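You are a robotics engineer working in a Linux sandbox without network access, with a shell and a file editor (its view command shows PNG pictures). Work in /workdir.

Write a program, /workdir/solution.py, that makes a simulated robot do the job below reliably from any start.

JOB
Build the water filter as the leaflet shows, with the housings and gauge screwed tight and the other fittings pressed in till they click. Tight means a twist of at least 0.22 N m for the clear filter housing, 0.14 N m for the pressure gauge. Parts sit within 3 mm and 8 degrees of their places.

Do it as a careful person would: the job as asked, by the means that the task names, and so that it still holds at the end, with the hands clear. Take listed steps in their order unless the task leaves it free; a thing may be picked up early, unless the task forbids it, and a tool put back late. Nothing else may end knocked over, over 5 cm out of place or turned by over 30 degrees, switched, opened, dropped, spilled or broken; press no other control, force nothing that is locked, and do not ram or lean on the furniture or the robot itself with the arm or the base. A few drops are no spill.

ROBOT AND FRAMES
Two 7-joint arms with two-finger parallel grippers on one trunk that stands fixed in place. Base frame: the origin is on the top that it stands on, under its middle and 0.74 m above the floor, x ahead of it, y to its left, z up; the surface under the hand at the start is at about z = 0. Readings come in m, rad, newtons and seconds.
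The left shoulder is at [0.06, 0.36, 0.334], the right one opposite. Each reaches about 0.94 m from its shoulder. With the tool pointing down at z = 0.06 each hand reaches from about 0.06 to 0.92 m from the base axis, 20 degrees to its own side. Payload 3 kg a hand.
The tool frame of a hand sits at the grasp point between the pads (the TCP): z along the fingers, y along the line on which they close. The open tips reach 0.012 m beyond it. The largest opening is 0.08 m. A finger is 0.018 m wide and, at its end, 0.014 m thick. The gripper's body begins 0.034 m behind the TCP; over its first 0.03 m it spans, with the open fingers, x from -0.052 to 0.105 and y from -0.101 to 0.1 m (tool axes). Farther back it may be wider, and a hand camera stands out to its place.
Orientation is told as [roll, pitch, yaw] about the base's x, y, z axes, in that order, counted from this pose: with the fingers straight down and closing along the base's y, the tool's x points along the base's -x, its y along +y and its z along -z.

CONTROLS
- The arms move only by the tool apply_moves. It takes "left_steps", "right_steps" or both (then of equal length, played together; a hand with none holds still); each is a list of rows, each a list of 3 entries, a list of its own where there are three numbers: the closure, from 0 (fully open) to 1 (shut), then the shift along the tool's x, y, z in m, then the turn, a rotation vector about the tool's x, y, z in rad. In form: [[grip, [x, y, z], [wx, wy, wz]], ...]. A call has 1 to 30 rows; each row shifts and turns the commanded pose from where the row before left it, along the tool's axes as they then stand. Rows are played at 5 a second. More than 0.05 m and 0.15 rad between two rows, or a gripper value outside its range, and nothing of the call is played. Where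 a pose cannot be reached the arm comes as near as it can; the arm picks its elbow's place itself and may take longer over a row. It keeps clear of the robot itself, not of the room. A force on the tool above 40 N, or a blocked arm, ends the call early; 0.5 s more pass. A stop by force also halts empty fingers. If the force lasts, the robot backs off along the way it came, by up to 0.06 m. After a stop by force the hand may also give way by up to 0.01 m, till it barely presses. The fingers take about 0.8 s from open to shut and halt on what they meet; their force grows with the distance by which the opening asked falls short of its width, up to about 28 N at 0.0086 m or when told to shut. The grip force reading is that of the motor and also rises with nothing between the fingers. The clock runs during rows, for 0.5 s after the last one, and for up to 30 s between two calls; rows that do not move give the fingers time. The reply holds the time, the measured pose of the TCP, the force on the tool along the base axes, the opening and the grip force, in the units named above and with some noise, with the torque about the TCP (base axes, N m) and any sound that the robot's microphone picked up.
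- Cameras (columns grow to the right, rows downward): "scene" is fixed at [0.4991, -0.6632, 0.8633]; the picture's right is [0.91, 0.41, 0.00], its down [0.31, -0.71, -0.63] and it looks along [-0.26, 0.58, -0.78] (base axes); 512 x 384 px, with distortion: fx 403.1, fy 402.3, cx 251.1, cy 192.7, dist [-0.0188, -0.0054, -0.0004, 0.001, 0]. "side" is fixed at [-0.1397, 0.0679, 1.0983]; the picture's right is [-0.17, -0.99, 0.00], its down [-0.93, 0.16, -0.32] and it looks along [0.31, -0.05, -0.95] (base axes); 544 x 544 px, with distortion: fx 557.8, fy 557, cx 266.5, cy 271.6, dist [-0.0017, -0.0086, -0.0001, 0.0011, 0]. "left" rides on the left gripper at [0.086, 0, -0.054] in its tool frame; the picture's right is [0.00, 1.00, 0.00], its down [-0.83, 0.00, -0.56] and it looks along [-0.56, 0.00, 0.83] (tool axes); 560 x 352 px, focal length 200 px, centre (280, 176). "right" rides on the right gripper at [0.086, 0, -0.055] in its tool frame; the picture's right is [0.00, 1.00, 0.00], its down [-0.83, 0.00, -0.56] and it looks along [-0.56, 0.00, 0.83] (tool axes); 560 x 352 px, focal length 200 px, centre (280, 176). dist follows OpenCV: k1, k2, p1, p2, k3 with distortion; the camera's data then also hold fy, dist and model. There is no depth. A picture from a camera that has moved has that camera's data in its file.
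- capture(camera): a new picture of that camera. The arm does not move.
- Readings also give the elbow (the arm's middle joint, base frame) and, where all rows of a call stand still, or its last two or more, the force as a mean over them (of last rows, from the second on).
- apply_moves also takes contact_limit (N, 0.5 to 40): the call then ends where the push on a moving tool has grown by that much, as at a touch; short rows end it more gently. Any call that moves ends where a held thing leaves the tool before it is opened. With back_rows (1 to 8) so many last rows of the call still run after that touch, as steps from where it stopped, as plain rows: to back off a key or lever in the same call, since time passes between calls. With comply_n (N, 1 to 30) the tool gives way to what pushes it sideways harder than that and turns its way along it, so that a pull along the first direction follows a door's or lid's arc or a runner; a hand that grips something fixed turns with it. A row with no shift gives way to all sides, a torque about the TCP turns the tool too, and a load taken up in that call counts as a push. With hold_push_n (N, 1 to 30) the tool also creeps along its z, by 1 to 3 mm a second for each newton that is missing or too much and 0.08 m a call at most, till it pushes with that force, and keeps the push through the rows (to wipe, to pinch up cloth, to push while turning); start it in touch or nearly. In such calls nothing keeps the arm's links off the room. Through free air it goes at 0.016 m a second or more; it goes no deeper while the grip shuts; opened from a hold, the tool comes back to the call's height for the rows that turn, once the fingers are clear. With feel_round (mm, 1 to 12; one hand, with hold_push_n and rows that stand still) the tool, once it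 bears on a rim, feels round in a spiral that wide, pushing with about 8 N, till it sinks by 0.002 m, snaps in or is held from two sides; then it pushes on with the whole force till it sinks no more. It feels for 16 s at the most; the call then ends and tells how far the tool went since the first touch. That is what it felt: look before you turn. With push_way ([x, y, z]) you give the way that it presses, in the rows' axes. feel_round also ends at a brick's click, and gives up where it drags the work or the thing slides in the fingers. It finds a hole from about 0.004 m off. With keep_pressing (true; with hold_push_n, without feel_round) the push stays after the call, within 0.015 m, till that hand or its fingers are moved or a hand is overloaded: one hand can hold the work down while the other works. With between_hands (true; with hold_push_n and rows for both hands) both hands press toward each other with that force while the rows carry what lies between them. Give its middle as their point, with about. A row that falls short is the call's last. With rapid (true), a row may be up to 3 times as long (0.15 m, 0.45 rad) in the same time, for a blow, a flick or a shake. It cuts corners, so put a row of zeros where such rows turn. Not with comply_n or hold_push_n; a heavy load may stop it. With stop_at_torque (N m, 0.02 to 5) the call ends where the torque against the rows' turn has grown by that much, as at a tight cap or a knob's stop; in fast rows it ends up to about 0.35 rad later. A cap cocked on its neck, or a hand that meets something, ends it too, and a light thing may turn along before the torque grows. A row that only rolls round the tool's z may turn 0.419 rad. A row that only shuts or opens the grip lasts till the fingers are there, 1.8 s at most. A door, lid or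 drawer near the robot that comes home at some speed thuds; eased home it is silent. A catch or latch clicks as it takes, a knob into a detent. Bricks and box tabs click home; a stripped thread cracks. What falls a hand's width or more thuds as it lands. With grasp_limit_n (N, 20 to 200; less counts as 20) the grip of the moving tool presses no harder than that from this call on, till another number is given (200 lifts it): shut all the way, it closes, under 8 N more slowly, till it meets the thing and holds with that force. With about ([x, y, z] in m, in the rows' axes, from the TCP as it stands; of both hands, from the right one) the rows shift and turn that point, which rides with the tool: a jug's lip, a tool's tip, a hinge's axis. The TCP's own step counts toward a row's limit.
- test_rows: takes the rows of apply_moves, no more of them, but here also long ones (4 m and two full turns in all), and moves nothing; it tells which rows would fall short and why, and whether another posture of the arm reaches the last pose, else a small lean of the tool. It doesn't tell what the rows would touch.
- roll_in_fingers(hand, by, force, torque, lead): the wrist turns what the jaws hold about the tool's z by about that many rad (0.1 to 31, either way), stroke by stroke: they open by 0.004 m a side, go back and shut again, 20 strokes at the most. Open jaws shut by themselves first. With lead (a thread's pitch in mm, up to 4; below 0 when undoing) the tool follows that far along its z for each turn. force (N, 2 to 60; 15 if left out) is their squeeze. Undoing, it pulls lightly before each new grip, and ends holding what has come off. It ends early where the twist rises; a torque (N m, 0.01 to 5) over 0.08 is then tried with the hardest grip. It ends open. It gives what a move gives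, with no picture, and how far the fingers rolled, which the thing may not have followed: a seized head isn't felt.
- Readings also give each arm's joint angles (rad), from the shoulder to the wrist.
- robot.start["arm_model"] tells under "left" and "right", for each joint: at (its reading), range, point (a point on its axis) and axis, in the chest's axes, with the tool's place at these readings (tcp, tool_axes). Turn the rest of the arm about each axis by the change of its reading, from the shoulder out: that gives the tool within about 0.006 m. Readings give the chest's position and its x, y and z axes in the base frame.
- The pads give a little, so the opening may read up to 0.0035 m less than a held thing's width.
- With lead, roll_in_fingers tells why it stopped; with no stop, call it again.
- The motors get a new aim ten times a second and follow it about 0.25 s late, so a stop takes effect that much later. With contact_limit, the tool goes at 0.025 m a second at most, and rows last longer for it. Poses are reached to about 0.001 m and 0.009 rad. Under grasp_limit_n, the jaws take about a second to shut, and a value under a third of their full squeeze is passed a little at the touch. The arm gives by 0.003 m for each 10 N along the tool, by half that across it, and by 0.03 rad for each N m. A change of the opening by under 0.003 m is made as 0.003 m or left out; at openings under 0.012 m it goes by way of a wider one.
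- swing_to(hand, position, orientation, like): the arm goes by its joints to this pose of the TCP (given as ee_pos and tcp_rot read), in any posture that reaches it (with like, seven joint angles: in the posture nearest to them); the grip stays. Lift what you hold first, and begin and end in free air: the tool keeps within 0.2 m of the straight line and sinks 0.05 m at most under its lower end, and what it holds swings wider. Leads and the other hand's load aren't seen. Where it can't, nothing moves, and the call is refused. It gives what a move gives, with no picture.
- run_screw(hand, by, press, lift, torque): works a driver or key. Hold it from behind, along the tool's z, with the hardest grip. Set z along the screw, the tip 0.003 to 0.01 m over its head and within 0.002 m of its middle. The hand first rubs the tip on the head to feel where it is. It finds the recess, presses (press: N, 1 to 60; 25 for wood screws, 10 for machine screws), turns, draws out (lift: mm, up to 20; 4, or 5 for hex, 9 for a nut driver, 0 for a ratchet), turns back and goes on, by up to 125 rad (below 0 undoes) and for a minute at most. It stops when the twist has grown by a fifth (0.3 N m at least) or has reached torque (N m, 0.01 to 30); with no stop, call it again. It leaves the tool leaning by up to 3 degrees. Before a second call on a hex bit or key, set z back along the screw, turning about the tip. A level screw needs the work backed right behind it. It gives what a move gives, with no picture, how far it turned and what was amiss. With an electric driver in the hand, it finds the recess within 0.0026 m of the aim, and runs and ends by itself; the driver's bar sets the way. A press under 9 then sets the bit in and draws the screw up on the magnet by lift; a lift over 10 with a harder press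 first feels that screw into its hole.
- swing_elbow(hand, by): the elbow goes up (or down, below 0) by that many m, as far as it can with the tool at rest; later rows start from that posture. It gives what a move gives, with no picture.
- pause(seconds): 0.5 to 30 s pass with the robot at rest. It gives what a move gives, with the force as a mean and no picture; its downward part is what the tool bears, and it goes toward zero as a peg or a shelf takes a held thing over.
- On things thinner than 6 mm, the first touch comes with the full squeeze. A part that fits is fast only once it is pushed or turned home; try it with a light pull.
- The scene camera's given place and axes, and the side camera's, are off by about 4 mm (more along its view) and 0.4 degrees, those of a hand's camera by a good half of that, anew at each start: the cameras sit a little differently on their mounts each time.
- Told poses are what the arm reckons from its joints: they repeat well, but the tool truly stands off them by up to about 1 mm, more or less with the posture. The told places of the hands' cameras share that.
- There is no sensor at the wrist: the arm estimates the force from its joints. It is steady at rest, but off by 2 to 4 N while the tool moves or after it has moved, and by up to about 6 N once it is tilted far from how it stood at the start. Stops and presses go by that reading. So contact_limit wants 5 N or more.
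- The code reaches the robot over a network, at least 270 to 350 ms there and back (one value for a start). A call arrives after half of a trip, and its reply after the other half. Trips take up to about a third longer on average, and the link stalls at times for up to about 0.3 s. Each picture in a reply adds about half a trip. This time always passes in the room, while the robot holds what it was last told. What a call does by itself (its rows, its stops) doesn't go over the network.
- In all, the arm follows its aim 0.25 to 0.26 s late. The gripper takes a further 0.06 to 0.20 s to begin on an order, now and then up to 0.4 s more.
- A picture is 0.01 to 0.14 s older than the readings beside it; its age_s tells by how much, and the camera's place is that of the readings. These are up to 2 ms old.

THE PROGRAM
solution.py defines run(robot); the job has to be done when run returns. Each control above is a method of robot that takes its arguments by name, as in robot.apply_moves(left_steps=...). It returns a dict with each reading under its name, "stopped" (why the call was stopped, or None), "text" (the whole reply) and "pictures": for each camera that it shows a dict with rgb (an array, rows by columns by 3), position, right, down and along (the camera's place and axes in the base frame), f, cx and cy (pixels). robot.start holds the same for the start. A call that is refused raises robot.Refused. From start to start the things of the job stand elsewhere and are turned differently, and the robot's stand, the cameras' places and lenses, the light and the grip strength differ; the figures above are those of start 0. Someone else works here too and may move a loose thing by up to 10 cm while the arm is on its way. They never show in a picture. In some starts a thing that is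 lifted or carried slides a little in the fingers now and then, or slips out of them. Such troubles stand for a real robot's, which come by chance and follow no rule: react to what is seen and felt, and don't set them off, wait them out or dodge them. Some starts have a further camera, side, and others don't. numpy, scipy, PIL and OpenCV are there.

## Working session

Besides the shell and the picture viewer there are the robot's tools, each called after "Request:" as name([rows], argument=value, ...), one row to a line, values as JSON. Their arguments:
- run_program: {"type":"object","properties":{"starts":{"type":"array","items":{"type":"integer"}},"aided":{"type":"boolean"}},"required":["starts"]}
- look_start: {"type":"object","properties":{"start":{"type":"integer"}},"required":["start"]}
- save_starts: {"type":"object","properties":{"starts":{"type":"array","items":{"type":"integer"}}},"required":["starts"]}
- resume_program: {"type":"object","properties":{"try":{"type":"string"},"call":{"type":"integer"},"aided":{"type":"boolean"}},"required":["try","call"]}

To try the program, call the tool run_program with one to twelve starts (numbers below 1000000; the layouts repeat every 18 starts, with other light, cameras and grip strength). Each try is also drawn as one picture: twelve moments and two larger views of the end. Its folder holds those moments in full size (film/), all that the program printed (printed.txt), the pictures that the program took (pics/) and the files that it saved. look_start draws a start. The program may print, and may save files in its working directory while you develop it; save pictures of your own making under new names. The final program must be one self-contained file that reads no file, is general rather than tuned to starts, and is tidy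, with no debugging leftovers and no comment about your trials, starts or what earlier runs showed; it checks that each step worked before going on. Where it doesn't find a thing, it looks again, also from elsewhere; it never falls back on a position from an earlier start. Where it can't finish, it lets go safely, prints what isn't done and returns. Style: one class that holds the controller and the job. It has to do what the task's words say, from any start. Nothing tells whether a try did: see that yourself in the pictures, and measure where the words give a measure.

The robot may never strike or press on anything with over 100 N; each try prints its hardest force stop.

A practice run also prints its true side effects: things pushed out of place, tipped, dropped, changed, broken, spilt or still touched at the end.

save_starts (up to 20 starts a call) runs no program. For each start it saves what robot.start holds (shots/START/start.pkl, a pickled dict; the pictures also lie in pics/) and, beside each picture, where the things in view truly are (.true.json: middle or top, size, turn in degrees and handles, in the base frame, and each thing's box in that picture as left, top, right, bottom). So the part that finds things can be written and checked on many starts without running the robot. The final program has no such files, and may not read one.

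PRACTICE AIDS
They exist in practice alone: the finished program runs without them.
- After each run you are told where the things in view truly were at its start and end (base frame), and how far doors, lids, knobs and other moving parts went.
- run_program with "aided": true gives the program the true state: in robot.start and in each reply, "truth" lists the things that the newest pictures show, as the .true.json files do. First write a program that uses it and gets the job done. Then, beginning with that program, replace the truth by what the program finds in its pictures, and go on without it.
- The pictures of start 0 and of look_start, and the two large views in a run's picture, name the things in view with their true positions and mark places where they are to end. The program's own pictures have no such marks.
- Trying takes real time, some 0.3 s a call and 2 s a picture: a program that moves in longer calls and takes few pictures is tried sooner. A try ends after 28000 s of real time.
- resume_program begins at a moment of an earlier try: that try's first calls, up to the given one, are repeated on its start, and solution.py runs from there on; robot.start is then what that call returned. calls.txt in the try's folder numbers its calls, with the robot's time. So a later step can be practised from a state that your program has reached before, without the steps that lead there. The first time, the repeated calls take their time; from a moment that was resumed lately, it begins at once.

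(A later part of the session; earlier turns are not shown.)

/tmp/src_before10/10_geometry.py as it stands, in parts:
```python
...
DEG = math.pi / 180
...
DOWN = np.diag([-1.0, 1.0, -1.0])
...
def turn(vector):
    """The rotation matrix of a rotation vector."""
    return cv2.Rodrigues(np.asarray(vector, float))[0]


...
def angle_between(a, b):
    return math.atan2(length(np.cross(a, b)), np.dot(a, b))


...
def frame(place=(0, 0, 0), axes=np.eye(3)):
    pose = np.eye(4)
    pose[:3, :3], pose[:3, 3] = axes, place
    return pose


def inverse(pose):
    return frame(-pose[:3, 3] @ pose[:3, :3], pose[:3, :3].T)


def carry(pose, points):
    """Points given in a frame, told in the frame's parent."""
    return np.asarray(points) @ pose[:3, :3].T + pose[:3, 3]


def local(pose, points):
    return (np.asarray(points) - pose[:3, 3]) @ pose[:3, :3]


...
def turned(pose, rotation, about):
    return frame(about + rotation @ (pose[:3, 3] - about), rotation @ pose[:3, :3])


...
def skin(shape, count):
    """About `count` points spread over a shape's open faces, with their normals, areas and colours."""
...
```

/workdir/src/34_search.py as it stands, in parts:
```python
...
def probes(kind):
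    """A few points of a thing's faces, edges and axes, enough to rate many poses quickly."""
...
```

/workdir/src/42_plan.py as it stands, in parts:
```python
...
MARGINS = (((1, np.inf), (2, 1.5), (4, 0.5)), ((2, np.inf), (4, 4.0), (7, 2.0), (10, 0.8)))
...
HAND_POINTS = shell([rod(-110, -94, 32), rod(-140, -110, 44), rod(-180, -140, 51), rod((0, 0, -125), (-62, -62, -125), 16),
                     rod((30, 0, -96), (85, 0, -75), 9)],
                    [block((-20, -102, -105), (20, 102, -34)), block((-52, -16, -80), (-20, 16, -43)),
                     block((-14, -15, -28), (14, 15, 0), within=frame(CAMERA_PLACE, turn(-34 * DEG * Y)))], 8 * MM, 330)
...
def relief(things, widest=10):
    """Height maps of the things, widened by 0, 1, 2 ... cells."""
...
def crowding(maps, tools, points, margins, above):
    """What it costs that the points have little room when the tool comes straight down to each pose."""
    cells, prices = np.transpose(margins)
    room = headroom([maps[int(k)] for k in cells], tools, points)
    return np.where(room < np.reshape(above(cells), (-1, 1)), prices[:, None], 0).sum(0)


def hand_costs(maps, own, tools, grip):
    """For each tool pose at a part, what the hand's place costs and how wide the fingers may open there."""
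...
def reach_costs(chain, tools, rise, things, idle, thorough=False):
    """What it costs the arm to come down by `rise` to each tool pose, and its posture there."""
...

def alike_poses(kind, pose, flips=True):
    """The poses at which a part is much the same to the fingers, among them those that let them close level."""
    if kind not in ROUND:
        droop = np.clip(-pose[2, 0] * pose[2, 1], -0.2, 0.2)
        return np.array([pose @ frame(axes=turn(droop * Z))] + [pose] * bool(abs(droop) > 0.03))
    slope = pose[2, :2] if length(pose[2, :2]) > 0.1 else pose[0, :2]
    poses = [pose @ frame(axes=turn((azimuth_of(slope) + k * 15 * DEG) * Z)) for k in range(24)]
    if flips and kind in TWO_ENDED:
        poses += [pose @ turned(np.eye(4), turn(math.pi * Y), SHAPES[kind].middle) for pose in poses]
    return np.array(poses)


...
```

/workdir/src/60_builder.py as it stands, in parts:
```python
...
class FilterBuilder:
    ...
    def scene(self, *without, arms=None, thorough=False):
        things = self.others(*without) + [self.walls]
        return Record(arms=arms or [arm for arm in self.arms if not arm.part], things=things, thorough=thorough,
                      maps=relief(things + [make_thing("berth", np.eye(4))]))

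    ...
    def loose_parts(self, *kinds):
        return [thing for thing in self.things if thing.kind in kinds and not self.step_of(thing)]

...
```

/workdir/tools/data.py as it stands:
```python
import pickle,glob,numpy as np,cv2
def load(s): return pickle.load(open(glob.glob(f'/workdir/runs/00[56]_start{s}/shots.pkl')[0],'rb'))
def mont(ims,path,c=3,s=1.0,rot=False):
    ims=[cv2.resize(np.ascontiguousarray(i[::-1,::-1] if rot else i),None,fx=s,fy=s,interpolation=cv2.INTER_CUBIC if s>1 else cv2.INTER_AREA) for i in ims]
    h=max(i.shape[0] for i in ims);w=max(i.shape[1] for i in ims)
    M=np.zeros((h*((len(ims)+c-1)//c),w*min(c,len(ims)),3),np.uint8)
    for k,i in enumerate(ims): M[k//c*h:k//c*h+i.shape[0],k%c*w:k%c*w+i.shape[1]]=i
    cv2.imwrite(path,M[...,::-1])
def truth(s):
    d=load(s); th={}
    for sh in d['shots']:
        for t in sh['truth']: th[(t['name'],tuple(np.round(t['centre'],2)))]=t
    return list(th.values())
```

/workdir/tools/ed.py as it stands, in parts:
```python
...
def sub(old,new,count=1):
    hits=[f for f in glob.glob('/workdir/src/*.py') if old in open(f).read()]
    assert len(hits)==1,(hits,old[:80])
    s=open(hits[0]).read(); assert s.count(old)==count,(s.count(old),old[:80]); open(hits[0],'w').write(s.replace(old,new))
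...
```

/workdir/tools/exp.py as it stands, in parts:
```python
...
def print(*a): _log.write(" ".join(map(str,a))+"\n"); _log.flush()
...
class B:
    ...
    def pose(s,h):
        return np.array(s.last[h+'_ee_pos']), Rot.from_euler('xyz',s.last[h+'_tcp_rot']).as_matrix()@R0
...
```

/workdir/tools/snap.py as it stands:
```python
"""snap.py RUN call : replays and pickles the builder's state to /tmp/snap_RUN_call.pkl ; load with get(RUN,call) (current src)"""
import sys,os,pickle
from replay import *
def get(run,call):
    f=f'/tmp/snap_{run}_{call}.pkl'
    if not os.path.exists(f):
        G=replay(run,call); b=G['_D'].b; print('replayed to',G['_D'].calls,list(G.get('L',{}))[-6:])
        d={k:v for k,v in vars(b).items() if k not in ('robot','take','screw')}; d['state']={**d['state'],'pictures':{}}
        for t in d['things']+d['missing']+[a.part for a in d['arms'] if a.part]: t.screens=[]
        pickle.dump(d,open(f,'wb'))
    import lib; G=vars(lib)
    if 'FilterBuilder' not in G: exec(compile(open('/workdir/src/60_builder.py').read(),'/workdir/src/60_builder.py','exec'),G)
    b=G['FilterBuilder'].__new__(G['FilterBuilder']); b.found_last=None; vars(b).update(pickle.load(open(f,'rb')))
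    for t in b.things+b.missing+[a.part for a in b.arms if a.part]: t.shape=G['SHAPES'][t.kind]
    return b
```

View /tmp/p.png

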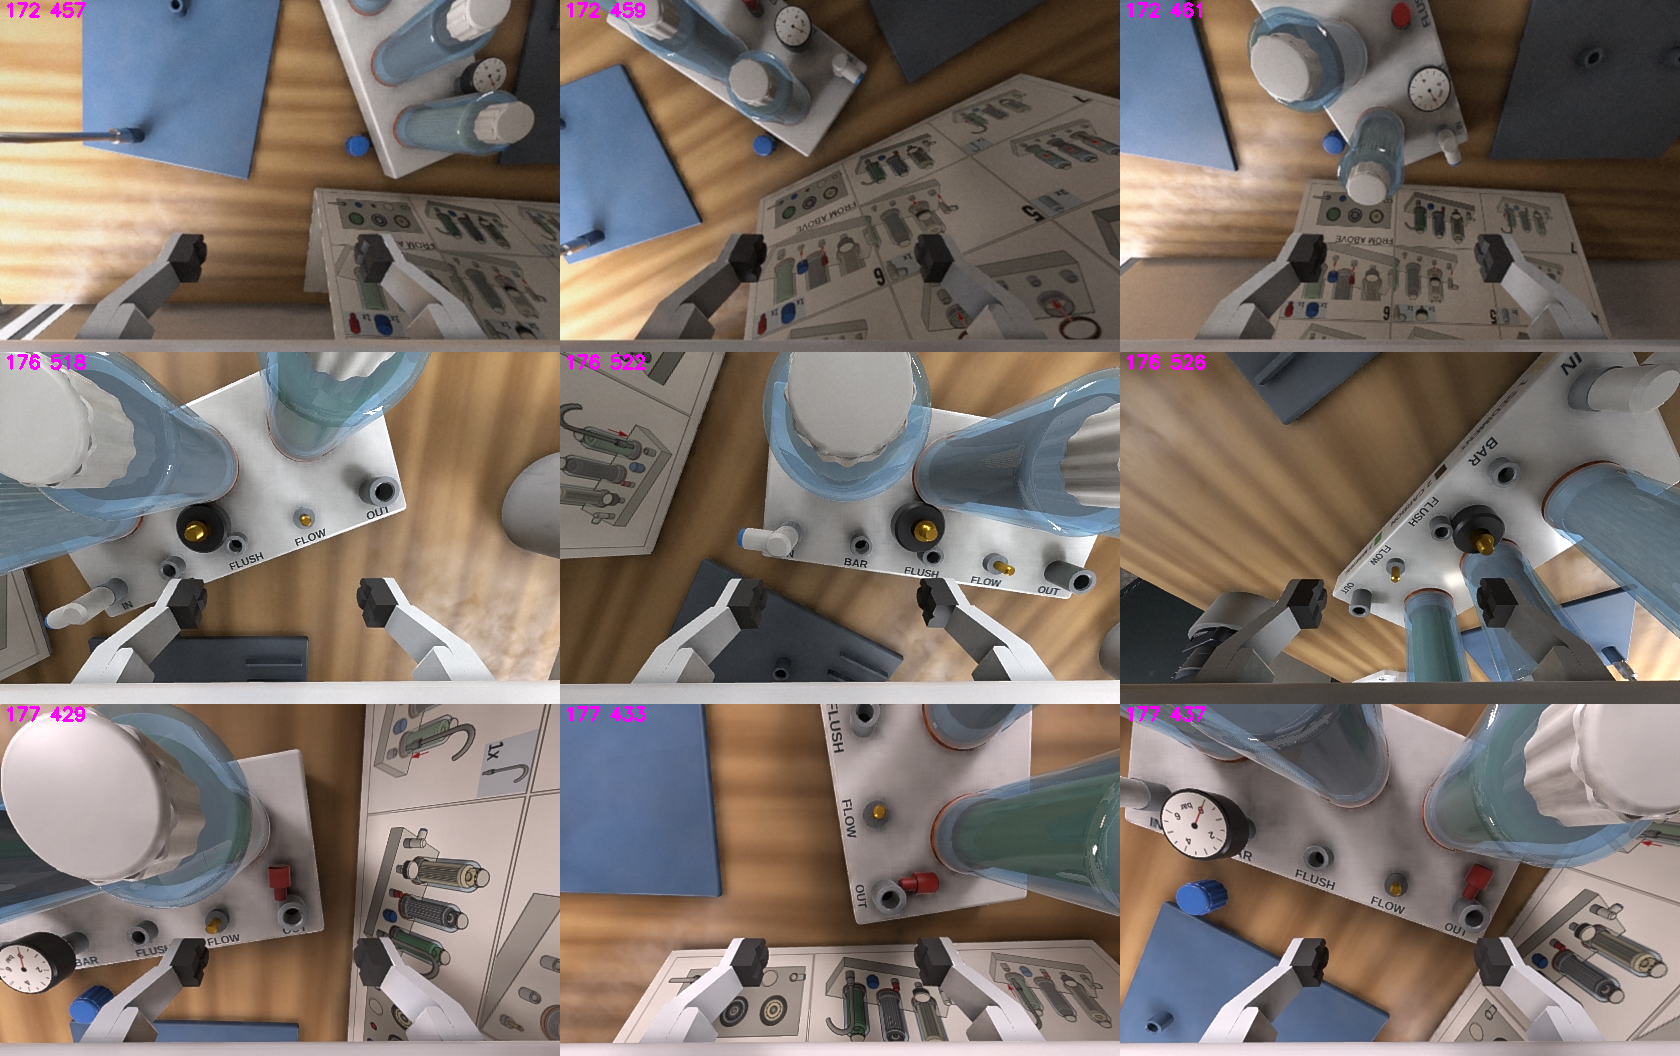

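```bash
cd /workdir/tools; cat t_drop.py; cat par.sh; cat ../src/20_models.py
```

```text
"""t_drop.py range seed [kinds]: can the planner get a part from a random resting place to its seat?"""
import sys,time,lib
from lib import *
from t_plan import setup,tilt
from scipy.spatial import ConvexHull
exec(compile(open('/workdir/src/60_builder.py').read(),'/workdir/src/60_builder.py','exec'),vars(lib)); FB=lib.FilterBuilder
def rest_axes(kind,d):
    t={'ring':[0],'housing':[90,90,90,180],'gauge':[180,51,51,90],'stopper':[180,90,90],'knob':[0,90,180,180]}.get(kind,[90])
    if kind=='elbow': R=turn(d.choice([-1,1])*math.pi/2*X)
    elif kind=='spout': R=turn(d.choice([-1,1])*(math.pi/2+.04)*X)
    else: R=turn(d.choice(t)*DEG*X)
    return turn(d.uniform(0,7)*Z)@R
class Nudged(RuntimeError): pass
def case(s,n,seed):
    d=np.random.default_rng([s,n,seed]); b=FB(Record(start=load(s)['start'])); _,T=setup(s); b.walls=T.pop(); b.things=T; b.base=T[0]
    for st in b.steps[:n]: st.part=b.loose_parts(st.kind)[0]; st.done=True; st.run=lib.THREAD_RUN; st.part.pose=b.seated_pose(st)
    step=b.steps[n]; part=b.loose_parts(step.kind)[0]; a,e=middle_of(part),b.seat(step,2)[:3,3]; H=relief(b.others(part)+[b.walls],1)[1]
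    while 1:
        R=rest_axes(part.kind,d); p=(a+(e-a)*d.random()+d.normal(0,.05,3)-R@part.shape.middle)*(1,1,0); P=frame(p,R); pts=carry(P,probes(part.kind).hull); h=H[tuple(cells_of(pts).T)]
        if np.ptp(h)<.001 and h.max()<.036: break
    part.pose=shifted(P,(h.max()-pts[:,2].min())*Z); return b,step,part
def solve(b,step,part):
    line=''
    def poke(p): b.pushed.pose=p.result; raise Nudged()
    def nudge(p,l): b.pushed=p; return FB.nudge(b,p,l)
    b.come_to_poke=poke; b.nudge=nudge
    for k in range(5):
        b.found_last=part
        try: m=b.choose_move(step,4+2*k)
        except Nudged: line+='n>'; continue
        except LookupError: return line+'XXXX'
        except RuntimeError as e: return line+'XXXX'+str(e)
        line+=(m.part is not part)*m.part.kind+f"{m.take.arm.name[0].upper()}{tilt(m.take.tool)}/{tilt(m.put.tool)}={m.cost:.0f}"
        if m.put.final: return line
        line+='P>' if m.put.part[2,3]>.035 and m.put.depth else 'S>' if m.put.depth else '>'; m.part.pose=m.put.part
        if not m.put.depth: m.part.pose=shifted(m.part.pose,-Z*((foot_of(m.part.kind,m.part.pose)+.0005)%.008-.0005))
    return line+'XXXX'
if __name__=='__main__':
  for s in eval(sys.argv[1]):
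    for n in (eval(sys.argv[3]) if sys.argv[3][0]!="/" else [int(l.split()[0].split(",")[1]) for l in open(sys.argv[3]) if l.startswith(f"{s},") and ("XX" in l or "n>" in l)]) if len(sys.argv)>3 else (2,3+s%3,8,9,10,11,12,13):
        t0=time.time(); b,step,part=case(s,n,int(sys.argv[2])); head=f'{s},{n} {part.kind} {(middle_of(part)*1e3).round().astype(int)} t{angle_between(part.pose[:3,2],Z)/DEG:.0f}'
        line=solve(b,step,part); print(head,line,f'{time.time()-t0:.0f}s',flush=True)
#!/bin/bash
cd /workdir/tools; export OMP_NUM_THREADS=1; f=$1; shift
(python $f "range(0,9)" "$@" > /tmp/o1 2>&1 &  python $f "range(9,18)" "$@" > /tmp/o2 2>&1; wait); cat /tmp/o1 /tmp/o2


# ----------------------------------------------------------------- things

def finger_blocks(opening):
    half = opening / 2 / MM
    steps = ((9, 0, 14, -9, 12), (10, 6, 21, -19, -9), (11, 10, 27, -35, -19))
    return [block((-w, side * (half + inner), top), (w, side * (half + outer), tip))
            for side in (-1, 1) for w, inner, outer, top, tip in steps]


def pad_lines():
    """Edges of the open fingers that their own camera sees."""
    lines = (((8.7, 41.5, 9.83), (8.7, 52.8, 9.83)), ((8.7, 49.28, -5.1), (8.7, 49.28, 7.8)),
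             ((8.7, 54.32, -2.5), (8.7, 54.32, 7.8)), ((8.7, 54.32, -3.46), (10.4, 67.05, -26)),
             ((-8, 41.5, -6.6), (-8, 47.8, -6.6)), ((-6, 47.03, -6.6), (6, 47.03, -6.6)))
    return make_shape([rod(*np.multiply(line, (1, side, 1)), 0, rims="") for line in lines for side in (-1, 1)],
                      step=1.5 * MM)


PALM = [block((-19, -102, -60), (19, 102, -34))]
PAD_LINES = pad_lines()
CAMERA_PLACE = np.array([86, 0, -54]) * MM

DECK = 34
COLLARS = {"cream": (-86, 24), "black": (0, 24), "green": (86, 24)}
PORTS = {"elbow": (-120, -44), "gauge": (-60, -44), "stopper": (0, -44), "knob": (60, -44), "spout": (120, -44)}
# Sockets on the parts boards: x, y, top and bore.
SOCKETS = {"grey board": ((-42, -5, 22, 5), (52, -5, 22, 5)), "blue board": ((0, -80, 21, 5), (45, 92, 29, 6.3))}
# Length and radius of the fittings' stems.
STEMS = {"elbow": (12, 4.7), "gauge": (11, 4.5), "stopper": (10.5, 4.3), "spout": (18, 5.9)}
FURNITURE = ("base", "leaflet", "grey board", "blue board")
TWO_ENDED = ("ring", *COLLARS)
ROUND = ("housing", "stopper", "knob", "gauge", *TWO_ENDED)


def base_shape():
    rods = []
    for colour, (x, y) in COLLARS.items():
        rods += [rod((x, y, DECK), (x, y, 48.5), 23.9, bore=21.8, rims="S"),
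                 rod((x, y, 37), (x, y, 50.7), 22.4, bore=21.8, rims="se"), rod((x, y, 37), (x, y, 56), 6.4),
                 rod((x, y, DECK), (x, y, 36.9), 21.8, colour, rims="")]
    for port, radius, bore, top in (("elbow", 10, 5.1, 47.7), ("gauge", 9, 5.2, 45.5), ("stopper", 9, 4.9, 45.5),
                                    ("knob", 9, 0, 40), ("knob", 3.9, 0, 52.5), ("spout", 11, 6.2, 53.5)):
        rods.append(rod(PORTS[port] + (DECK,), PORTS[port] + (top,), radius, bore=bore, rims="SEe"))
    for z in (3.5, DECK - 3.5):
        rods += pipe([(141.5 * a, 66.5 * b, z) for a, b in ((1, 1), (-1, 1), (-1, -1), (1, -1), (1, 1))], 3.5, None)
    return make_shape(rods, [block((-145, -70, 3.5), (145, 70, DECK - 3.5), "white", edges=False),
                             block((-141.5, -66.5, 0), (141.5, 66.5, DECK), "white", edges=False)], 4 * MM)


def socket_rods(board):
    return [solid for x, y, top, bore in SOCKETS[board] for solid in
            (rod((x, y, 8), (x, y, top), bore + 3.2, bore=bore, rims="Ee"),
             rod((x, y, 8), (x, y, top - 3), bore - 0.5, "black", rims=""))]


def board_shape(name, colour, rails=()):
    sockets = [rod((x, y, 8), (x, y, top), bore + 3, bore=bore, rims="e") for x, y, top, bore in SOCKETS[name]]
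    bars = [block((x - 2, -117.5, 8), (x + 2, -53.5, 15), edges=False) for x in rails]
    return make_shape(sockets, [block((-124.5, -124.5, 0), (124.5, 124.5, 8), colour)] + bars, 6 * MM)


def leaflet_shape():
    front, back = frame((0, -99 * MM, 0), turn(-30 * DEG * X)), frame((0, 96.5 * MM, 0), turn(9.5 * DEG * X))
    return make_shape([], [block((-210.5, 0, 5.5), (210.5, 1, 303), "white", front),
                           block((-200, -1, 0), (200, 0, 265), None, back, edges=False)], 8 * MM)


def spout_shape():
    bend = [(29.8 * (1 - math.cos(a)), 0, 124.1 + 29.8 * math.sin(a)) for a in np.linspace(0, 162 * DEG, 9)]
    tube = pipe([(0, 0, 38)] + bend, 4.55, "steel")
    tube[-1].rims = "E"
    return make_shape(tube + [rod(0, 18, 5.9, "steel", rims="S"), rod(18, 37.5, 9.8, "steel")])


SHAPES = {
    "base": base_shape(),
    "robot": make_shape([rod(0, 75, 48), rod((0, 0, 75), (-120, 0, 1030), 20)]
                        + [rod((60, y, 0), (60, y, 400), 72) for y in (-360, 360)],
                        [block((-125, -31, 75), (62, 31, 98))]),
    "berth": make_shape([rod((60, y, 40), (60, y, 430), 95) for y in (-360, 360)]),
    "walls": make_shape([], [block((0, -1700, 0), (150, 150, 1500)), block((-1200, 0, 0), (150, 150, 1500))], 1.0),
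    "leaflet": leaflet_shape(),
    "grey board": board_shape("grey board", "grey", [x + side for x in (-84, 0, 84) for side in (-14.5, 14.5)]),
    "blue board": board_shape("blue board", "azure"),
    **{f"{board} sockets": make_shape(socket_rods(board), step=2 * MM) for board in SOCKETS},
    "ring": make_shape(pipe([26.8 * level(k * math.pi / 10) + 2 * Z for k in range(21)], 2, "orange"), step=6 * MM),
    "housing": make_shape([rod(0, 11, 27.3, rims="S"), rod(11, 93, 27.3, "clear", rims="E"),
                           rod(93, 111.3, 15.3, "white", rims="E")], step=4 * MM),
    **{colour: make_shape([rod(0.7, 91.3, 20.1, colour, bore=6.8)]) for colour in COLLARS},
    "stopper": make_shape([rod(0, 10.5, 4.3, "red"), rod(10.5, 25, 7.85, "red")], step=1.5 * MM),
    "knob": make_shape([rod(0, 12, 14.4, "blue", bore=4.5, rims="Ss"), rod(12, 17.5, 14.4, "blue", rims=""),
                        rod(17.5, 19, 14, "blue", rims="E")], step=2 * MM),
    "gauge": make_shape([rod(0, 12, 4.5, rims="S"), rod(12, 20, 6.5, rims=""), rod(20, 33.5, 20, "black"),
                         rod(33.5, 34, 17.8, "white", rims="E")]),
    "elbow": make_shape([rod(0, 12.6, 4.7, "white", rims="S"), rod(12.6, 36.5, 9.05, "white"),
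                         rod(36.5, 38.9, 6.5, "white", rims="E"), rod((7, 0, 29), (24, 0, 29), 7.6, "white", rims="E"),
                         rod((24, 0, 29), (28, 0, 29), 6.3, "blue", rims="E")], step=2 * MM),
    "spout": spout_shape(),
}
```

```bash
cd /workdir; cat src/10_geometry.py
```

```text
import functools
import itertools
import math
from types import SimpleNamespace as Record

import cv2
import numpy as np
from scipy.spatial.transform import Rotation

MM = 0.001
DEG = math.pi / 180
X, Y, Z = np.eye(3)
DOWN = np.diag([-1.0, 1.0, -1.0])
CORNERS = np.array(list(itertools.product((-1, 1), repeat=3)))


# ------------------------------------------------------------------ poses

def unit(v):
    return np.asarray(v, float) / (np.linalg.norm(v) + 1e-12)


def length(v):
    return float(np.linalg.norm(v))


def wrap(angle):
    return (angle + math.pi) % (2 * math.pi) - math.pi


def turn(vector):
    """The rotation matrix of a rotation vector."""
    return cv2.Rodrigues(np.asarray(vector, float))[0]


def turn_vector(matrix):
    return Rotation.from_matrix(matrix[:3, :3]).as_rotvec()


def turn_onto(a, b):
    """The shortest rotation that takes direction a to direction b."""
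    axis = np.cross(a, b)
    if length(axis) < 1e-9:
        axis = 1e-9 * np.cross(a, Y if abs(a[1]) < 0.9 else X)
    return turn(unit(axis) * math.atan2(length(axis), np.dot(a, b)))


def angle_between(a, b):
    return math.atan2(length(np.cross(a, b)), np.dot(a, b))


def level(azimuth):
    return np.array([math.cos(azimuth), math.sin(azimuth), 0.0])


def azimuth_of(v):
    return math.atan2(v[1], v[0])


def roll_pitch_yaw(axes):
    yaw = azimuth_of(axes[:, 0])
    rest = turn(-yaw * Z) @ axes
    return [math.atan2(-rest[1, 2], rest[1, 1]), math.atan2(-rest[2, 0], rest[0, 0]), yaw]


def frame(place=(0, 0, 0), axes=np.eye(3)):
    pose = np.eye(4)
    pose[:3, :3], pose[:3, 3] = axes, place
    return pose


def inverse(pose):
    return frame(-pose[:3, 3] @ pose[:3, :3], pose[:3, :3].T)


def carry(pose, points):
    """Points given in a frame, told in the frame's parent."""
    return np.asarray(points) @ pose[:3, :3].T + pose[:3, 3]


def local(pose, points):
    return (np.asarray(points) - pose[:3, 3]) @ pose[:3, :3]


def shifted(pose, by):
    return frame(pose[:3, 3] + by, pose[:3, :3])


def turned(pose, rotation, about):
    return frame(about + rotation @ (pose[:3, 3] - about), rotation @ pose[:3, :3])


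def pose_gap(a, b):
    """Distance and angle between two poses."""
    cosine = (np.sum(a[:3, :3] * b[:3, :3]) - 1) / 2
    return length(a[:3, 3] - b[:3, 3]), math.acos(min(1.0, max(-1.0, cosine)))


def halfway(a, b):
    return frame((a[:3, 3] + b[:3, 3]) / 2, a[:3, :3] @ turn(turn_vector(a[:3, :3].T @ b[:3, :3]) / 2))


def between(a, b, step=0.045, angle=0.135):
    """Evenly spaced poses from a (left out) to b."""
    shift, spin = b[:3, 3] - a[:3, 3], turn_vector(a[:3, :3].T @ b[:3, :3])
    count = max(1, math.ceil(length(shift) / step - 1e-6), math.ceil(length(spin) / angle - 1e-6))
    return [frame(a[:3, 3] + shift * k / count, a[:3, :3] @ turn(spin * k / count)) for k in range(1, count + 1)]


def helix(start, axis, angle, sink, pace):
    """Poses that turn about an upright axis as they sink, by `pace` radians at most from one to the next."""
    shares = np.linspace(0, 1, 2 + int(abs(angle) / pace))[1:]
    return [shifted(turned(start, turn(share * angle * Z), axis), -share * sink * Z) for share in shares]


# ----------------------------------------------------------------- shapes

def rod(start, end, radius, colour=None, bore=0.0, rims="SEse"):
    """A cylinder or tube, sizes in mm. A single number stands for a point on the z axis.

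    `rims` names the rims that show as edges: the outer Start and End, the inner start and end.
    """
    start, end = (np.array(p if np.ndim(p) else (0, 0, p), float) * MM for p in (start, end))
    return Record(pose=frame(start, turn_onto(Z, unit(end - start))), height=length(end - start),
                  radius=radius * MM, bore=bore * MM, colour=colour, rims=rims)


def pipe(points, radius, colour):
    return [rod(a, b, radius, colour, rims="") for a, b in zip(points, points[1:])]


def block(low, high, colour=None, within=np.eye(4), edges=True):
    """A box between two corners, in mm."""
    low, high = np.array(low, float) * MM, np.array(high, float) * MM
    return Record(pose=within @ frame((low + high) / 2), half=np.abs(high - low) / 2, colour=colour, edges=edges)


def make_shape(rods=(), blocks=(), step=3 * MM):
    """A union of rods and blocks, with points every `step` along its sharp edges."""
    def spread(span, least=1):
        count = max(least, int(span / step + 0.37))
        return (np.arange(count)[:, None] + 0.5) / count

    points, tangents, side_rod, side_height = [np.zeros((0, 3))], [np.zeros((0, 3))], [], []
    for index, r in enumerate(rods):
        for rim in r.rims:
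            radius, height = r.radius if rim in "SE" else r.bore, r.height if rim in "Ee" else 0
            if radius:
                angles = 2 * math.pi * spread(2 * math.pi * radius, 12)
                points.append(carry(r.pose, radius * (np.cos(angles) * X + np.sin(angles) * Y) + height * Z))
                tangents.append((np.cos(angles) * Y - np.sin(angles) * X) @ r.pose[:3, :3].T)
        heights = r.height * spread(r.height)[:, 0]
        side_rod += [index] * len(heights)
        side_height += list(heights)
    for b in blocks:
        for axis in range(3 * b.edges):
            along, first, second = np.roll(np.eye(3), -axis, 0)
            for corner in (first + second, first - second, second - first, -first - second):
                line = ((2 * spread(2 * b.half[axis]) - 1) * along + corner) * b.half
                points.append(carry(b.pose, line))
                tangents.append(np.tile(b.pose[:3, axis], (len(line), 1)))
    shape = Record(rods=list(rods), blocks=list(blocks), points=np.vstack(points), tangents=np.vstack(tangents),
                   side_rod=np.array(side_rod, int), side_height=np.array(side_height),
                   start=np.array([r.pose[:3, 3] for r in rods]).reshape(-1, 3),
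                   axis=np.array([r.pose[:3, 2] for r in rods]).reshape(-1, 3),
                   height=np.array([r.height for r in rods]), radius=np.array([r.radius for r in rods]),
                   bore=np.array([r.bore for r in rods]))
    ends = np.vstack([shape.start, shape.start + shape.axis * shape.height[:, None]])
    pad = np.tile(shape.radius[:, None] * np.sqrt(np.abs(1 - shape.axis ** 2)), (2, 1))
    extent = np.vstack([ends - pad, ends + pad] + [carry(b.pose, CORNERS * b.half) for b in blocks])
    shape.middle, shape.half = (extent.max(0) + extent.min(0)) / 2, (extent.max(0) - extent.min(0)) / 2
    shape.reach = length(shape.half)
    return shape


def cast(shape, eye, rays, shrink=0.0):
    """For each ray and solid: how many ray lengths from the eye it is first met (inf for a miss)."""
    hits = []
    with np.errstate(all="ignore"):
        if shape.rods:
            offset = eye - shape.start
            rise, lead = rays @ shape.axis.T, np.sum(offset * shape.axis, 1)
            a = np.sum(rays ** 2, 1)[:, None] - rise ** 2 + 1e-18
            b = rays @ offset.T - rise * lead
            base = b * b - a * (np.sum(offset ** 2, 1) - lead ** 2)
            outer = np.sqrt(base + a * (shape.radius - shrink) * np.abs(shape.radius - shrink))
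            inner = np.sqrt(base + a * np.where(shape.bore > 0, shape.bore + shrink, 0) ** 2)
            foot, head = (shrink - lead) / rise, (shape.height - shrink - lead) / rise
            enter = np.maximum((-b - outer) / a, np.minimum(foot, head))
            leave = np.minimum((-b + outer) / a, np.maximum(foot, head))
            enter = np.where(np.abs(enter * a + b) < inner, (inner - b) / a, enter)
            hits.append(np.where((enter < leave) & (leave > 0), enter, np.inf))
        for box in shape.blocks:
            origin, way, half = local(box.pose, eye), rays @ box.pose[:3, :3], box.half - shrink
            near, far = (-half - origin) / way, (half - origin) / way
            enter, leave = np.minimum(near, far).max(1), np.maximum(near, far).min(1)
            hits.append(np.where((enter < leave) & (leave > 0), enter, np.inf)[:, None])
    return np.hstack(hits)


def outline(shape, eye):
    """Points and tangents of a shape's edges and silhouettes from an eye point, and which of them it shows."""
    points, tangents = shape.points, shape.tangents
    if shape.rods:
        offset = eye - shape.start
        offset = offset - shape.axis * np.sum(offset * shape.axis, 1)[:, None]
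        distance = np.linalg.norm(offset, axis=1) + 1e-9
        toward = offset / distance[:, None]
        cosine = np.minimum(1.0, shape.radius / distance)
        front = toward * (shape.radius * cosine * (cosine < 1))[:, None]
        across = np.cross(shape.axis, toward) * (shape.radius * np.sqrt(1 - cosine ** 2))[:, None]
        k = shape.side_rod
        spine = shape.start[k] + shape.axis[k] * shape.side_height[:, None] + front[k]
        points = np.vstack([points, spine + across[k], spine - across[k]])
        tangents = np.vstack([tangents, shape.axis[k], shape.axis[k]])
    return points, tangents, cast(shape, eye, points - eye, 0.15 * MM).min(1) > 1


def clearance(shape, points):
    """Signed distances to a shape from points in its frame."""
    nearest = np.full(len(points), np.inf)
    if shape.rods:
        rise = points @ shape.axis.T - np.sum(shape.start * shape.axis, 1)
        square = np.sum(points ** 2, 1)[:, None] - 2 * points @ shape.start.T + np.sum(shape.start ** 2, 1)
        aside = np.sqrt(np.abs(square - rise ** 2))
        radial = np.maximum(aside - shape.radius, np.where(shape.bore > 0, shape.bore, -1) - aside)
        axial = np.abs(rise - shape.height / 2) - shape.height / 2
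        outside = np.hypot(np.maximum(radial, 0), np.maximum(axial, 0))
        nearest = (outside + np.minimum(np.maximum(radial, axial), 0)).min(1)
    for box in shape.blocks:
        over = np.abs(local(box.pose, points)) - box.half
        outside = np.sqrt(np.sum(np.maximum(over, 0) ** 2, 1))
        nearest = np.minimum(nearest, outside + np.minimum(over.max(1), 0))
    return nearest


def skin(shape, count):
    """About `count` points spread over a shape's open faces, with their normals, areas and colours."""
    faces = []
    for r in shape.rods:
        faces += [(r, 0, 2 * math.pi * r.radius * r.height)]
        faces += [(r, end, math.pi * (r.radius ** 2 - r.bore ** 2)) for end in (-1, 1)]
    for b in shape.blocks:
        faces += [(b, way, 4 * np.prod(b.half) / abs(b.half @ way)) for way in (X, Y, Z, -X, -Y, -Z)]
    total, rows = sum(area for _, _, area in faces), []
    for index, (solid, way, area) in enumerate(faces):
        number = max(2, round(count * area / total))
        u, v = (np.arange(number)[:, None] + 0.5) / number, (np.arange(number)[:, None] + index / 3) * 0.618034 % 1
        if np.ndim(way):
            first, second = np.roll(way, 1), np.roll(way, 2)
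            normals, points = np.tile(way, (number, 1)), (way + (2 * u - 1) * first + (2 * v - 1) * second) * solid.half
        else:
            normals = np.cos(2 * math.pi * v) * X + np.sin(2 * math.pi * v) * Y
            points = normals * solid.radius + u * solid.height * Z
            if way:
                points = normals * np.sqrt(u * solid.radius ** 2 + (1 - u) * solid.bore ** 2)
                normals, points = np.tile(way * Z, (number, 1)), points + (way > 0) * solid.height * Z
        points, normals = carry(solid.pose, points), normals @ solid.pose[:3, :3].T
        bare = clearance(shape, points + 0.2 * MM * normals) > 0
        rows += [(point, normal, area / number, solid.colour) for point, normal in zip(points[bare], normals[bare])]
    points, normals, areas, colours = zip(*rows)
    return Record(points=np.array(points), normals=np.array(normals), areas=np.array(areas), colours=colours)
```

```bash
cd /workdir/tools; export OMP_NUM_THREADS=1; cp -r ../src /tmp/src_before11; cat ed.py; cat replay.py; (python - <<'E' &
from snap import get
get('025_start172',461); get('025_start176',526)
E
python - <<'E'
from snap import get
get('025_start177',437); get('025_start174',665)
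E
wait)
```

```text
import glob
def sub(old,new,count=1):
    hits=[f for f in glob.glob('/workdir/src/*.py') if old in open(f).read()]
    assert len(hits)==1,(hits,old[:80])
    s=open(hits[0]).read(); assert s.count(old)==count,(s.count(old),old[:80]); open(hits[0],'w').write(s.replace(old,new))
def span(start,end,new):
    hits=[f for f in glob.glob('/workdir/src/[1-8]*.py') if start in open(f).read()]
    assert len(hits)==1,(hits,start)
    s=open(hits[0]).read(); a=s.index(start); b=s.index(end,a+len(start)) if end else len(s); open(hits[0],'w').write(s[:a]+new+s[b:])
"""replay.py RUN [src]: feeds a run's recorded replies to its solution (or to the current src); stops when calls differ"""
import sys,glob,pickle,cv2,numpy as np
class Done(BaseException): pass
def replies(run):
    import os; os.environ["START"]=run.split("start")[-1]
    d=glob.glob(f'/workdir/runs/{run}')[0]; out=[]
    with open(d+'/replies.pkl','rb') as f:
        try:
            while 1: out.append(pickle.load(f))
        except EOFError: pass
    return d,out
def dec(r): return {**r,'pictures':{c:{**p,'rgb':cv2.imdecode(p['rgb'],1)} for c,p in r['pictures'].items()}}
class Fake:
    class Refused(Exception): pass
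    def __init__(s,R,upto=1e9): s.R=R; s.k=0; s.start=dec(R[0][2]); s.upto=upto
    def __getattr__(s,name):
        def call(**k):
            s.k+=1
            if s.k>=len(s.R) or s.k>s.upto or s.R[s.k][0]!=name: raise Done(s.k)
            r=s.R[s.k][2]
            if isinstance(r,str): raise s.Refused(r)
            return dec(r)
        return call
def replay(run,upto=1e9,current=False):
    d,R=replies(run); G={'__name__':'sol'}
    if current:
        for f in sorted(glob.glob('/workdir/src/[1-9]*.py')): exec(compile(open(f).read(),f,'exec'),G)
    else: exec(compile(open(d+'/solution.py').read(),d+'/solution.py','exec'),G)
    try: G['run'](Fake(R,upto),False)
    except Done as e:
        tb=e.__traceback__; G['L']={}
        while tb: G['L'][tb.tb_frame.f_code.co_name]=tb.tb_frame.f_locals; tb=tb.tb_next
    return G
Not done: stopper, knob, spout (there is no way to get the stopper to its place).
replayed to 438 ['g', 'park', 'travel', 'glide', 'play', 'call']
Not done: knob, spout (there is no way to get the knob to its place).
replayed to 462 ['g', 'park', 'travel', 'swing2', 'swing', 'call']Traceback (most recent call last):
  File "<stdin>", line 2, in <module>
  File "/workdir/tools/snap.py", line 10, in get
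    pickle.dump(d,open(f,'wb'))
    ~~~~~~~~~~~^^^^^^^^^^^^^^^^
AttributeError: Can't get local object 'DEV_SETUP.<locals>.swing2'
Traceback (most recent call last):
  File "<stdin>", line 2, in <module>
  File "/workdir/tools/snap.py", line 10, in get
    pickle.dump(d,open(f,'wb'))
    ~~~~~~~~~~~^^^^^^^^^^^^^^^^
AttributeError: Can't get local object 'DEV_SETUP.<locals>.swing2'
```

```bash
cd /workdir/tools; export OMP_NUM_THREADS=1; rm -f /tmp/snap_025*; sed -i "s/if k not in ('robot','take','screw')/if k!='robot' and not callable(v)/" snap.py; (python - <<'E' &
from snap import get
get('025_start172',461); get('025_start176',526)
E
python - <<'E'
from snap import get
get('025_start177',437); get('025_start174',665)
E
wait)
```

```text
Not done: stopper, knob, spout (there is no way to get the stopper to its place).
replayed to 438 ['g', 'park', 'travel', 'glide', 'play', 'call']
replayed to 666 ['nudge', 'come_to_poke', 'travel', 'set_fingers', 'play', 'call']
Not done: knob, spout (there is no way to get the knob to its place).
replayed to 462 ['g', 'park', 'travel', 'swing2', 'swing', 'call']
Not done: gauge, stopper, knob, spout (there is no way to get the gauge to its place).
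replayed to 527 ['g', 'park', 'travel', 'glide', 'play', 'call']
```

```bash
cd /workdir/tools; export OMP_NUM_THREADS=1; python - <<'E'
from ed import *
sub('''def alike_poses(kind, pose, flips=True):''','''def any_axes(count, dice):
    """Random orientations of the tool that point more or less down."""
    angles = dice.uniform(-1, 1, (count, 3)) * (180, 25, 85)
    angles[:, 1] *= dice.random(count)
    return Rotation.from_euler("ZXY", angles, degrees=True).as_matrix() @ DOWN


def awkward_grips(maps, part, dice, count=40000):
    """Random grips that there is room for and that should do to get a part out of a corner.

    The pads have to meet it at two places that face each other, and it may not get wider beside them. The hand
    may be somewhat askew to that, since the part turns into line as the fingers shut.
    """
    def contacts(inside):
        return [inside[np.abs(inside[:, 1] - end) < 0.0006].mean(0) for end in (inside[:, 1].min(), inside[:, 1].max())]

    points = carry(part.pose, np.vstack([part.shape.points, skin(part.shape, 1500).points]))
    spots = carry(part.pose, dice.choice(probes(part.kind).spine, count))
    pads = dice.uniform((-0.006, 0, 0), (0.006, 0, 0.014), (count, 3)).clip(None, 0.0075)
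    tools, own, grips = np.tile(np.eye(4), (count, 1, 1)), relief([part], 2), []
    tools[:, :3, :3] = any_axes(count, dice)
    tools[:, :3, 3] = spots - np.einsum("nij,nj->ni", tools[:, :3, :3], pads)
    tools = tools[np.isfinite(crowding(maps, tools, HAND_POINTS[::3], MARGINS[1][:1], lambda cells: 0.002))]
    for tool, skew in zip(tools[:4000], dice.uniform(-0.4, 0.4, 4000)):
        seen = local(turned(tool, turn(skew * Z), carry(tool, 0.006 * Z)), points)
        beyond = np.abs(seen[:, ::2] - (0, 0.001)).max(1) - 0.009
        if beyond.min() < 0:
            (first, second), wide = contacts(seen[beyond < 0]), np.ptp(seen[beyond < 0.003, 1])
            if wide < min(second[1] - first[1] + 0.0015, 0.06) and angle_between(second - first, Y) < 22 * DEG:
                tool = tool @ frame((first + second) / 2 * Y)
                grip = Record(pose=inverse(part.pose) @ tool, width=wide, gaps=(9, 6, 3), back=0.0, cost=8 + 20 * skew ** 2)
                grips.append((hand_costs(maps, own, tool[None], grip)[0][0] + grip.cost, grip))
    return [grip for cost, grip in sorted(grips, key=lambda pair: pair[0])[:40] if cost < np.inf]


def alike_poses(kind, pose, flips=True):''')
E
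cat > /tmp/a.py <<'E'
from snap import get
import lib,time
from lib import *
np.set_printoptions(suppress=True,precision=2,linewidth=200)
for run,call in (('025_start172',461),('025_start176',526),('025_start177',437),('025_start174',665)):
    b=get(run,call); step=next(s for s in b.steps if not s.done); part=b.loose_parts(step.kind)[0]; sc=b.scene(part,thorough=True); t=time.time()
    G=awkward_grips(sc.maps,part,b.dice); print(run,part.kind,len(G),'%.1fs'%(time.time()-t))
    if not G: continue
    T=np.array([part.pose@g.pose for g in G]); R=[reach_costs(a.chain,T,.05,sc.things,a.idle_twin,True)[0] for a in b.arms]
    for g,t,r in list(zip(G,T,np.transpose(R)))[:8]: print('  ',(t[:3,3]*1e3).round(),'z',t[:3,2],'y',t[:3,1],'w%.1f c%.1f'%(g.width*1e3,g.cost),hand_costs(sc.maps,relief([part],2),t[None],g)[0],r)
    print('  reachable',np.isfinite(R).sum(1))
E
python < /tmp/a.py
```

```text
025_start172 knob 19 0.3s
   [ 402. -134.   23.] z [ 0.01  0.37 -0.93] y [-0.67 -0.69 -0.27] w30.6 c8.2 [4.] [0.17 0.87]
   [ 406. -134.   22.] z [-0.15  0.3  -0.94] y [-0.69 -0.72 -0.12] w29.5 c8.3 [4.69] [0.18 0.33]
   [ 404. -137.   22.] z [ 0.04  0.32 -0.95] y [-0.61 -0.74 -0.28] w30.7 c9.4 [3.75] [0.2  0.77]
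   [ 404. -134.   22.] z [-0.3   0.5  -0.81] y [0.66 0.72 0.21] w30.5 c8.0 [5.17] [0.17 0.29]
   [ 403. -132.   20.] z [-0.17  0.32 -0.93] y [-0.71 -0.7  -0.11] w29.9 c8.3 [5.45] [0.2  0.34]
   [ 407. -135.   22.] z [-0.07  0.35 -0.93] y [-0.68 -0.7  -0.21] w30.0 c9.4 [4.61] [0.16 0.61]
   [ 404. -133.   23.] z [-0.38  0.46 -0.8 ] y [0.6  0.78 0.16] w29.9 c8.7 [7.06] [0.36 0.43]
   [ 403. -132.   21.] z [-0.11  0.26 -0.96] y [-0.79 -0.61 -0.08] w29.4 c8.2 [7.85] [0.29 0.33]
  reachable [19 19]
025_start176 gauge 40 0.5s
   [332.  18.  72.] z [ 0.16 -0.52 -0.84] y [-0.95 -0.3   0.  ] w9.0 c8.0 [0.54] [1.5  0.12]
   [332.  18.  72.] z [ 0.15 -0.54 -0.83] y [-0.96 -0.28  0.01] w9.0 c8.3 [0.57] [1.4  0.11]
   [330.  19.  71.] z [ 0.25 -0.53 -0.81] y [-0.92 -0.38 -0.04] w9.1 c8.3 [0.65] [2.27 0.13]
   [330.  19.  71.] z [ 0.26 -0.61 -0.74] y [-0.92 -0.4   0.  ] w9.0 c8.5 [0.87] [2.62 0.13]
   [332.  17.  73.] z [ 0.16 -0.55 -0.82] y [-0.93 -0.35  0.06] w9.4 c8.0 [1.46] [1.53 0.12]
   [329.  21.  69.] z [ 0.33 -0.55 -0.76] y [-0.85 -0.53  0.03] w9.2 c8.0 [1.6] [3.43 0.15]
   [332.  20.  71.] z [ 0.11 -0.63 -0.77] y [-0.98 -0.17  0.  ] w9.0 c8.3 [1.57] [1.29 0.11]
   [330.  18.  71.] z [ 0.31 -0.57 -0.76] y [-0.85 -0.52  0.04] w9.5 c8.0 [2.14] [3.17 0.14]
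  reachable [31 40]
025_start177 stopper 1 0.3s
   [422. -54.  52.] z [-0.05  0.69 -0.72] y [-0.97 -0.21 -0.13] w18.3 c8.0 [9.71] [0.64 0.66]
  reachable [1 1]
025_start174 spout 21 0.7s
   [ 69. 119.  14.] z [ 0.02 -0.15 -0.99] y [0.99 0.15 0.  ] w42.0 c8.1 [0.23] [3.43  inf]
   [ 67. 116.  17.] z [ 0.01 -0.05 -1.  ] y [ 0.97  0.23 -0.01] w52.5 c8.7 [0.] [ inf 1.98]
   [ 69. 121.  15.] z [-0.04  0.13 -0.99] y [0.94 0.34 0.01] w43.9 c8.5 [0.83] [ inf 0.97]
   [140.  25.  16.] z [ 0.08  0.01 -1.  ] y [0.52 0.85 0.05] w19.7 c8.0 [1.95] [0.41 2.63]
   [ 68. 106.  14.] z [ 0.02  0.1  -0.99] y [ 0.98 -0.19 -0.  ] w42.9 c9.5 [0.82] [4.01 1.01]
   [ 63. 115.  15.] z [ 0.02  0.04 -1.  ] y [0.94 0.33 0.03] w59.1 c10.6 [0.02] [ inf 1.59]
   [ 69. 117.  15.] z [-0.03  0.23 -0.97] y [0.99 0.15 0.01] w43.1 c8.0 [2.89] [3.18 0.85]
   [135.  26.  17.] z [ 0.09  0.   -1.  ] y [ 0.01 -1.   -0.  ] w20.8 c10.5 [0.81] [0.41 0.33]
  reachable [18 19]
```

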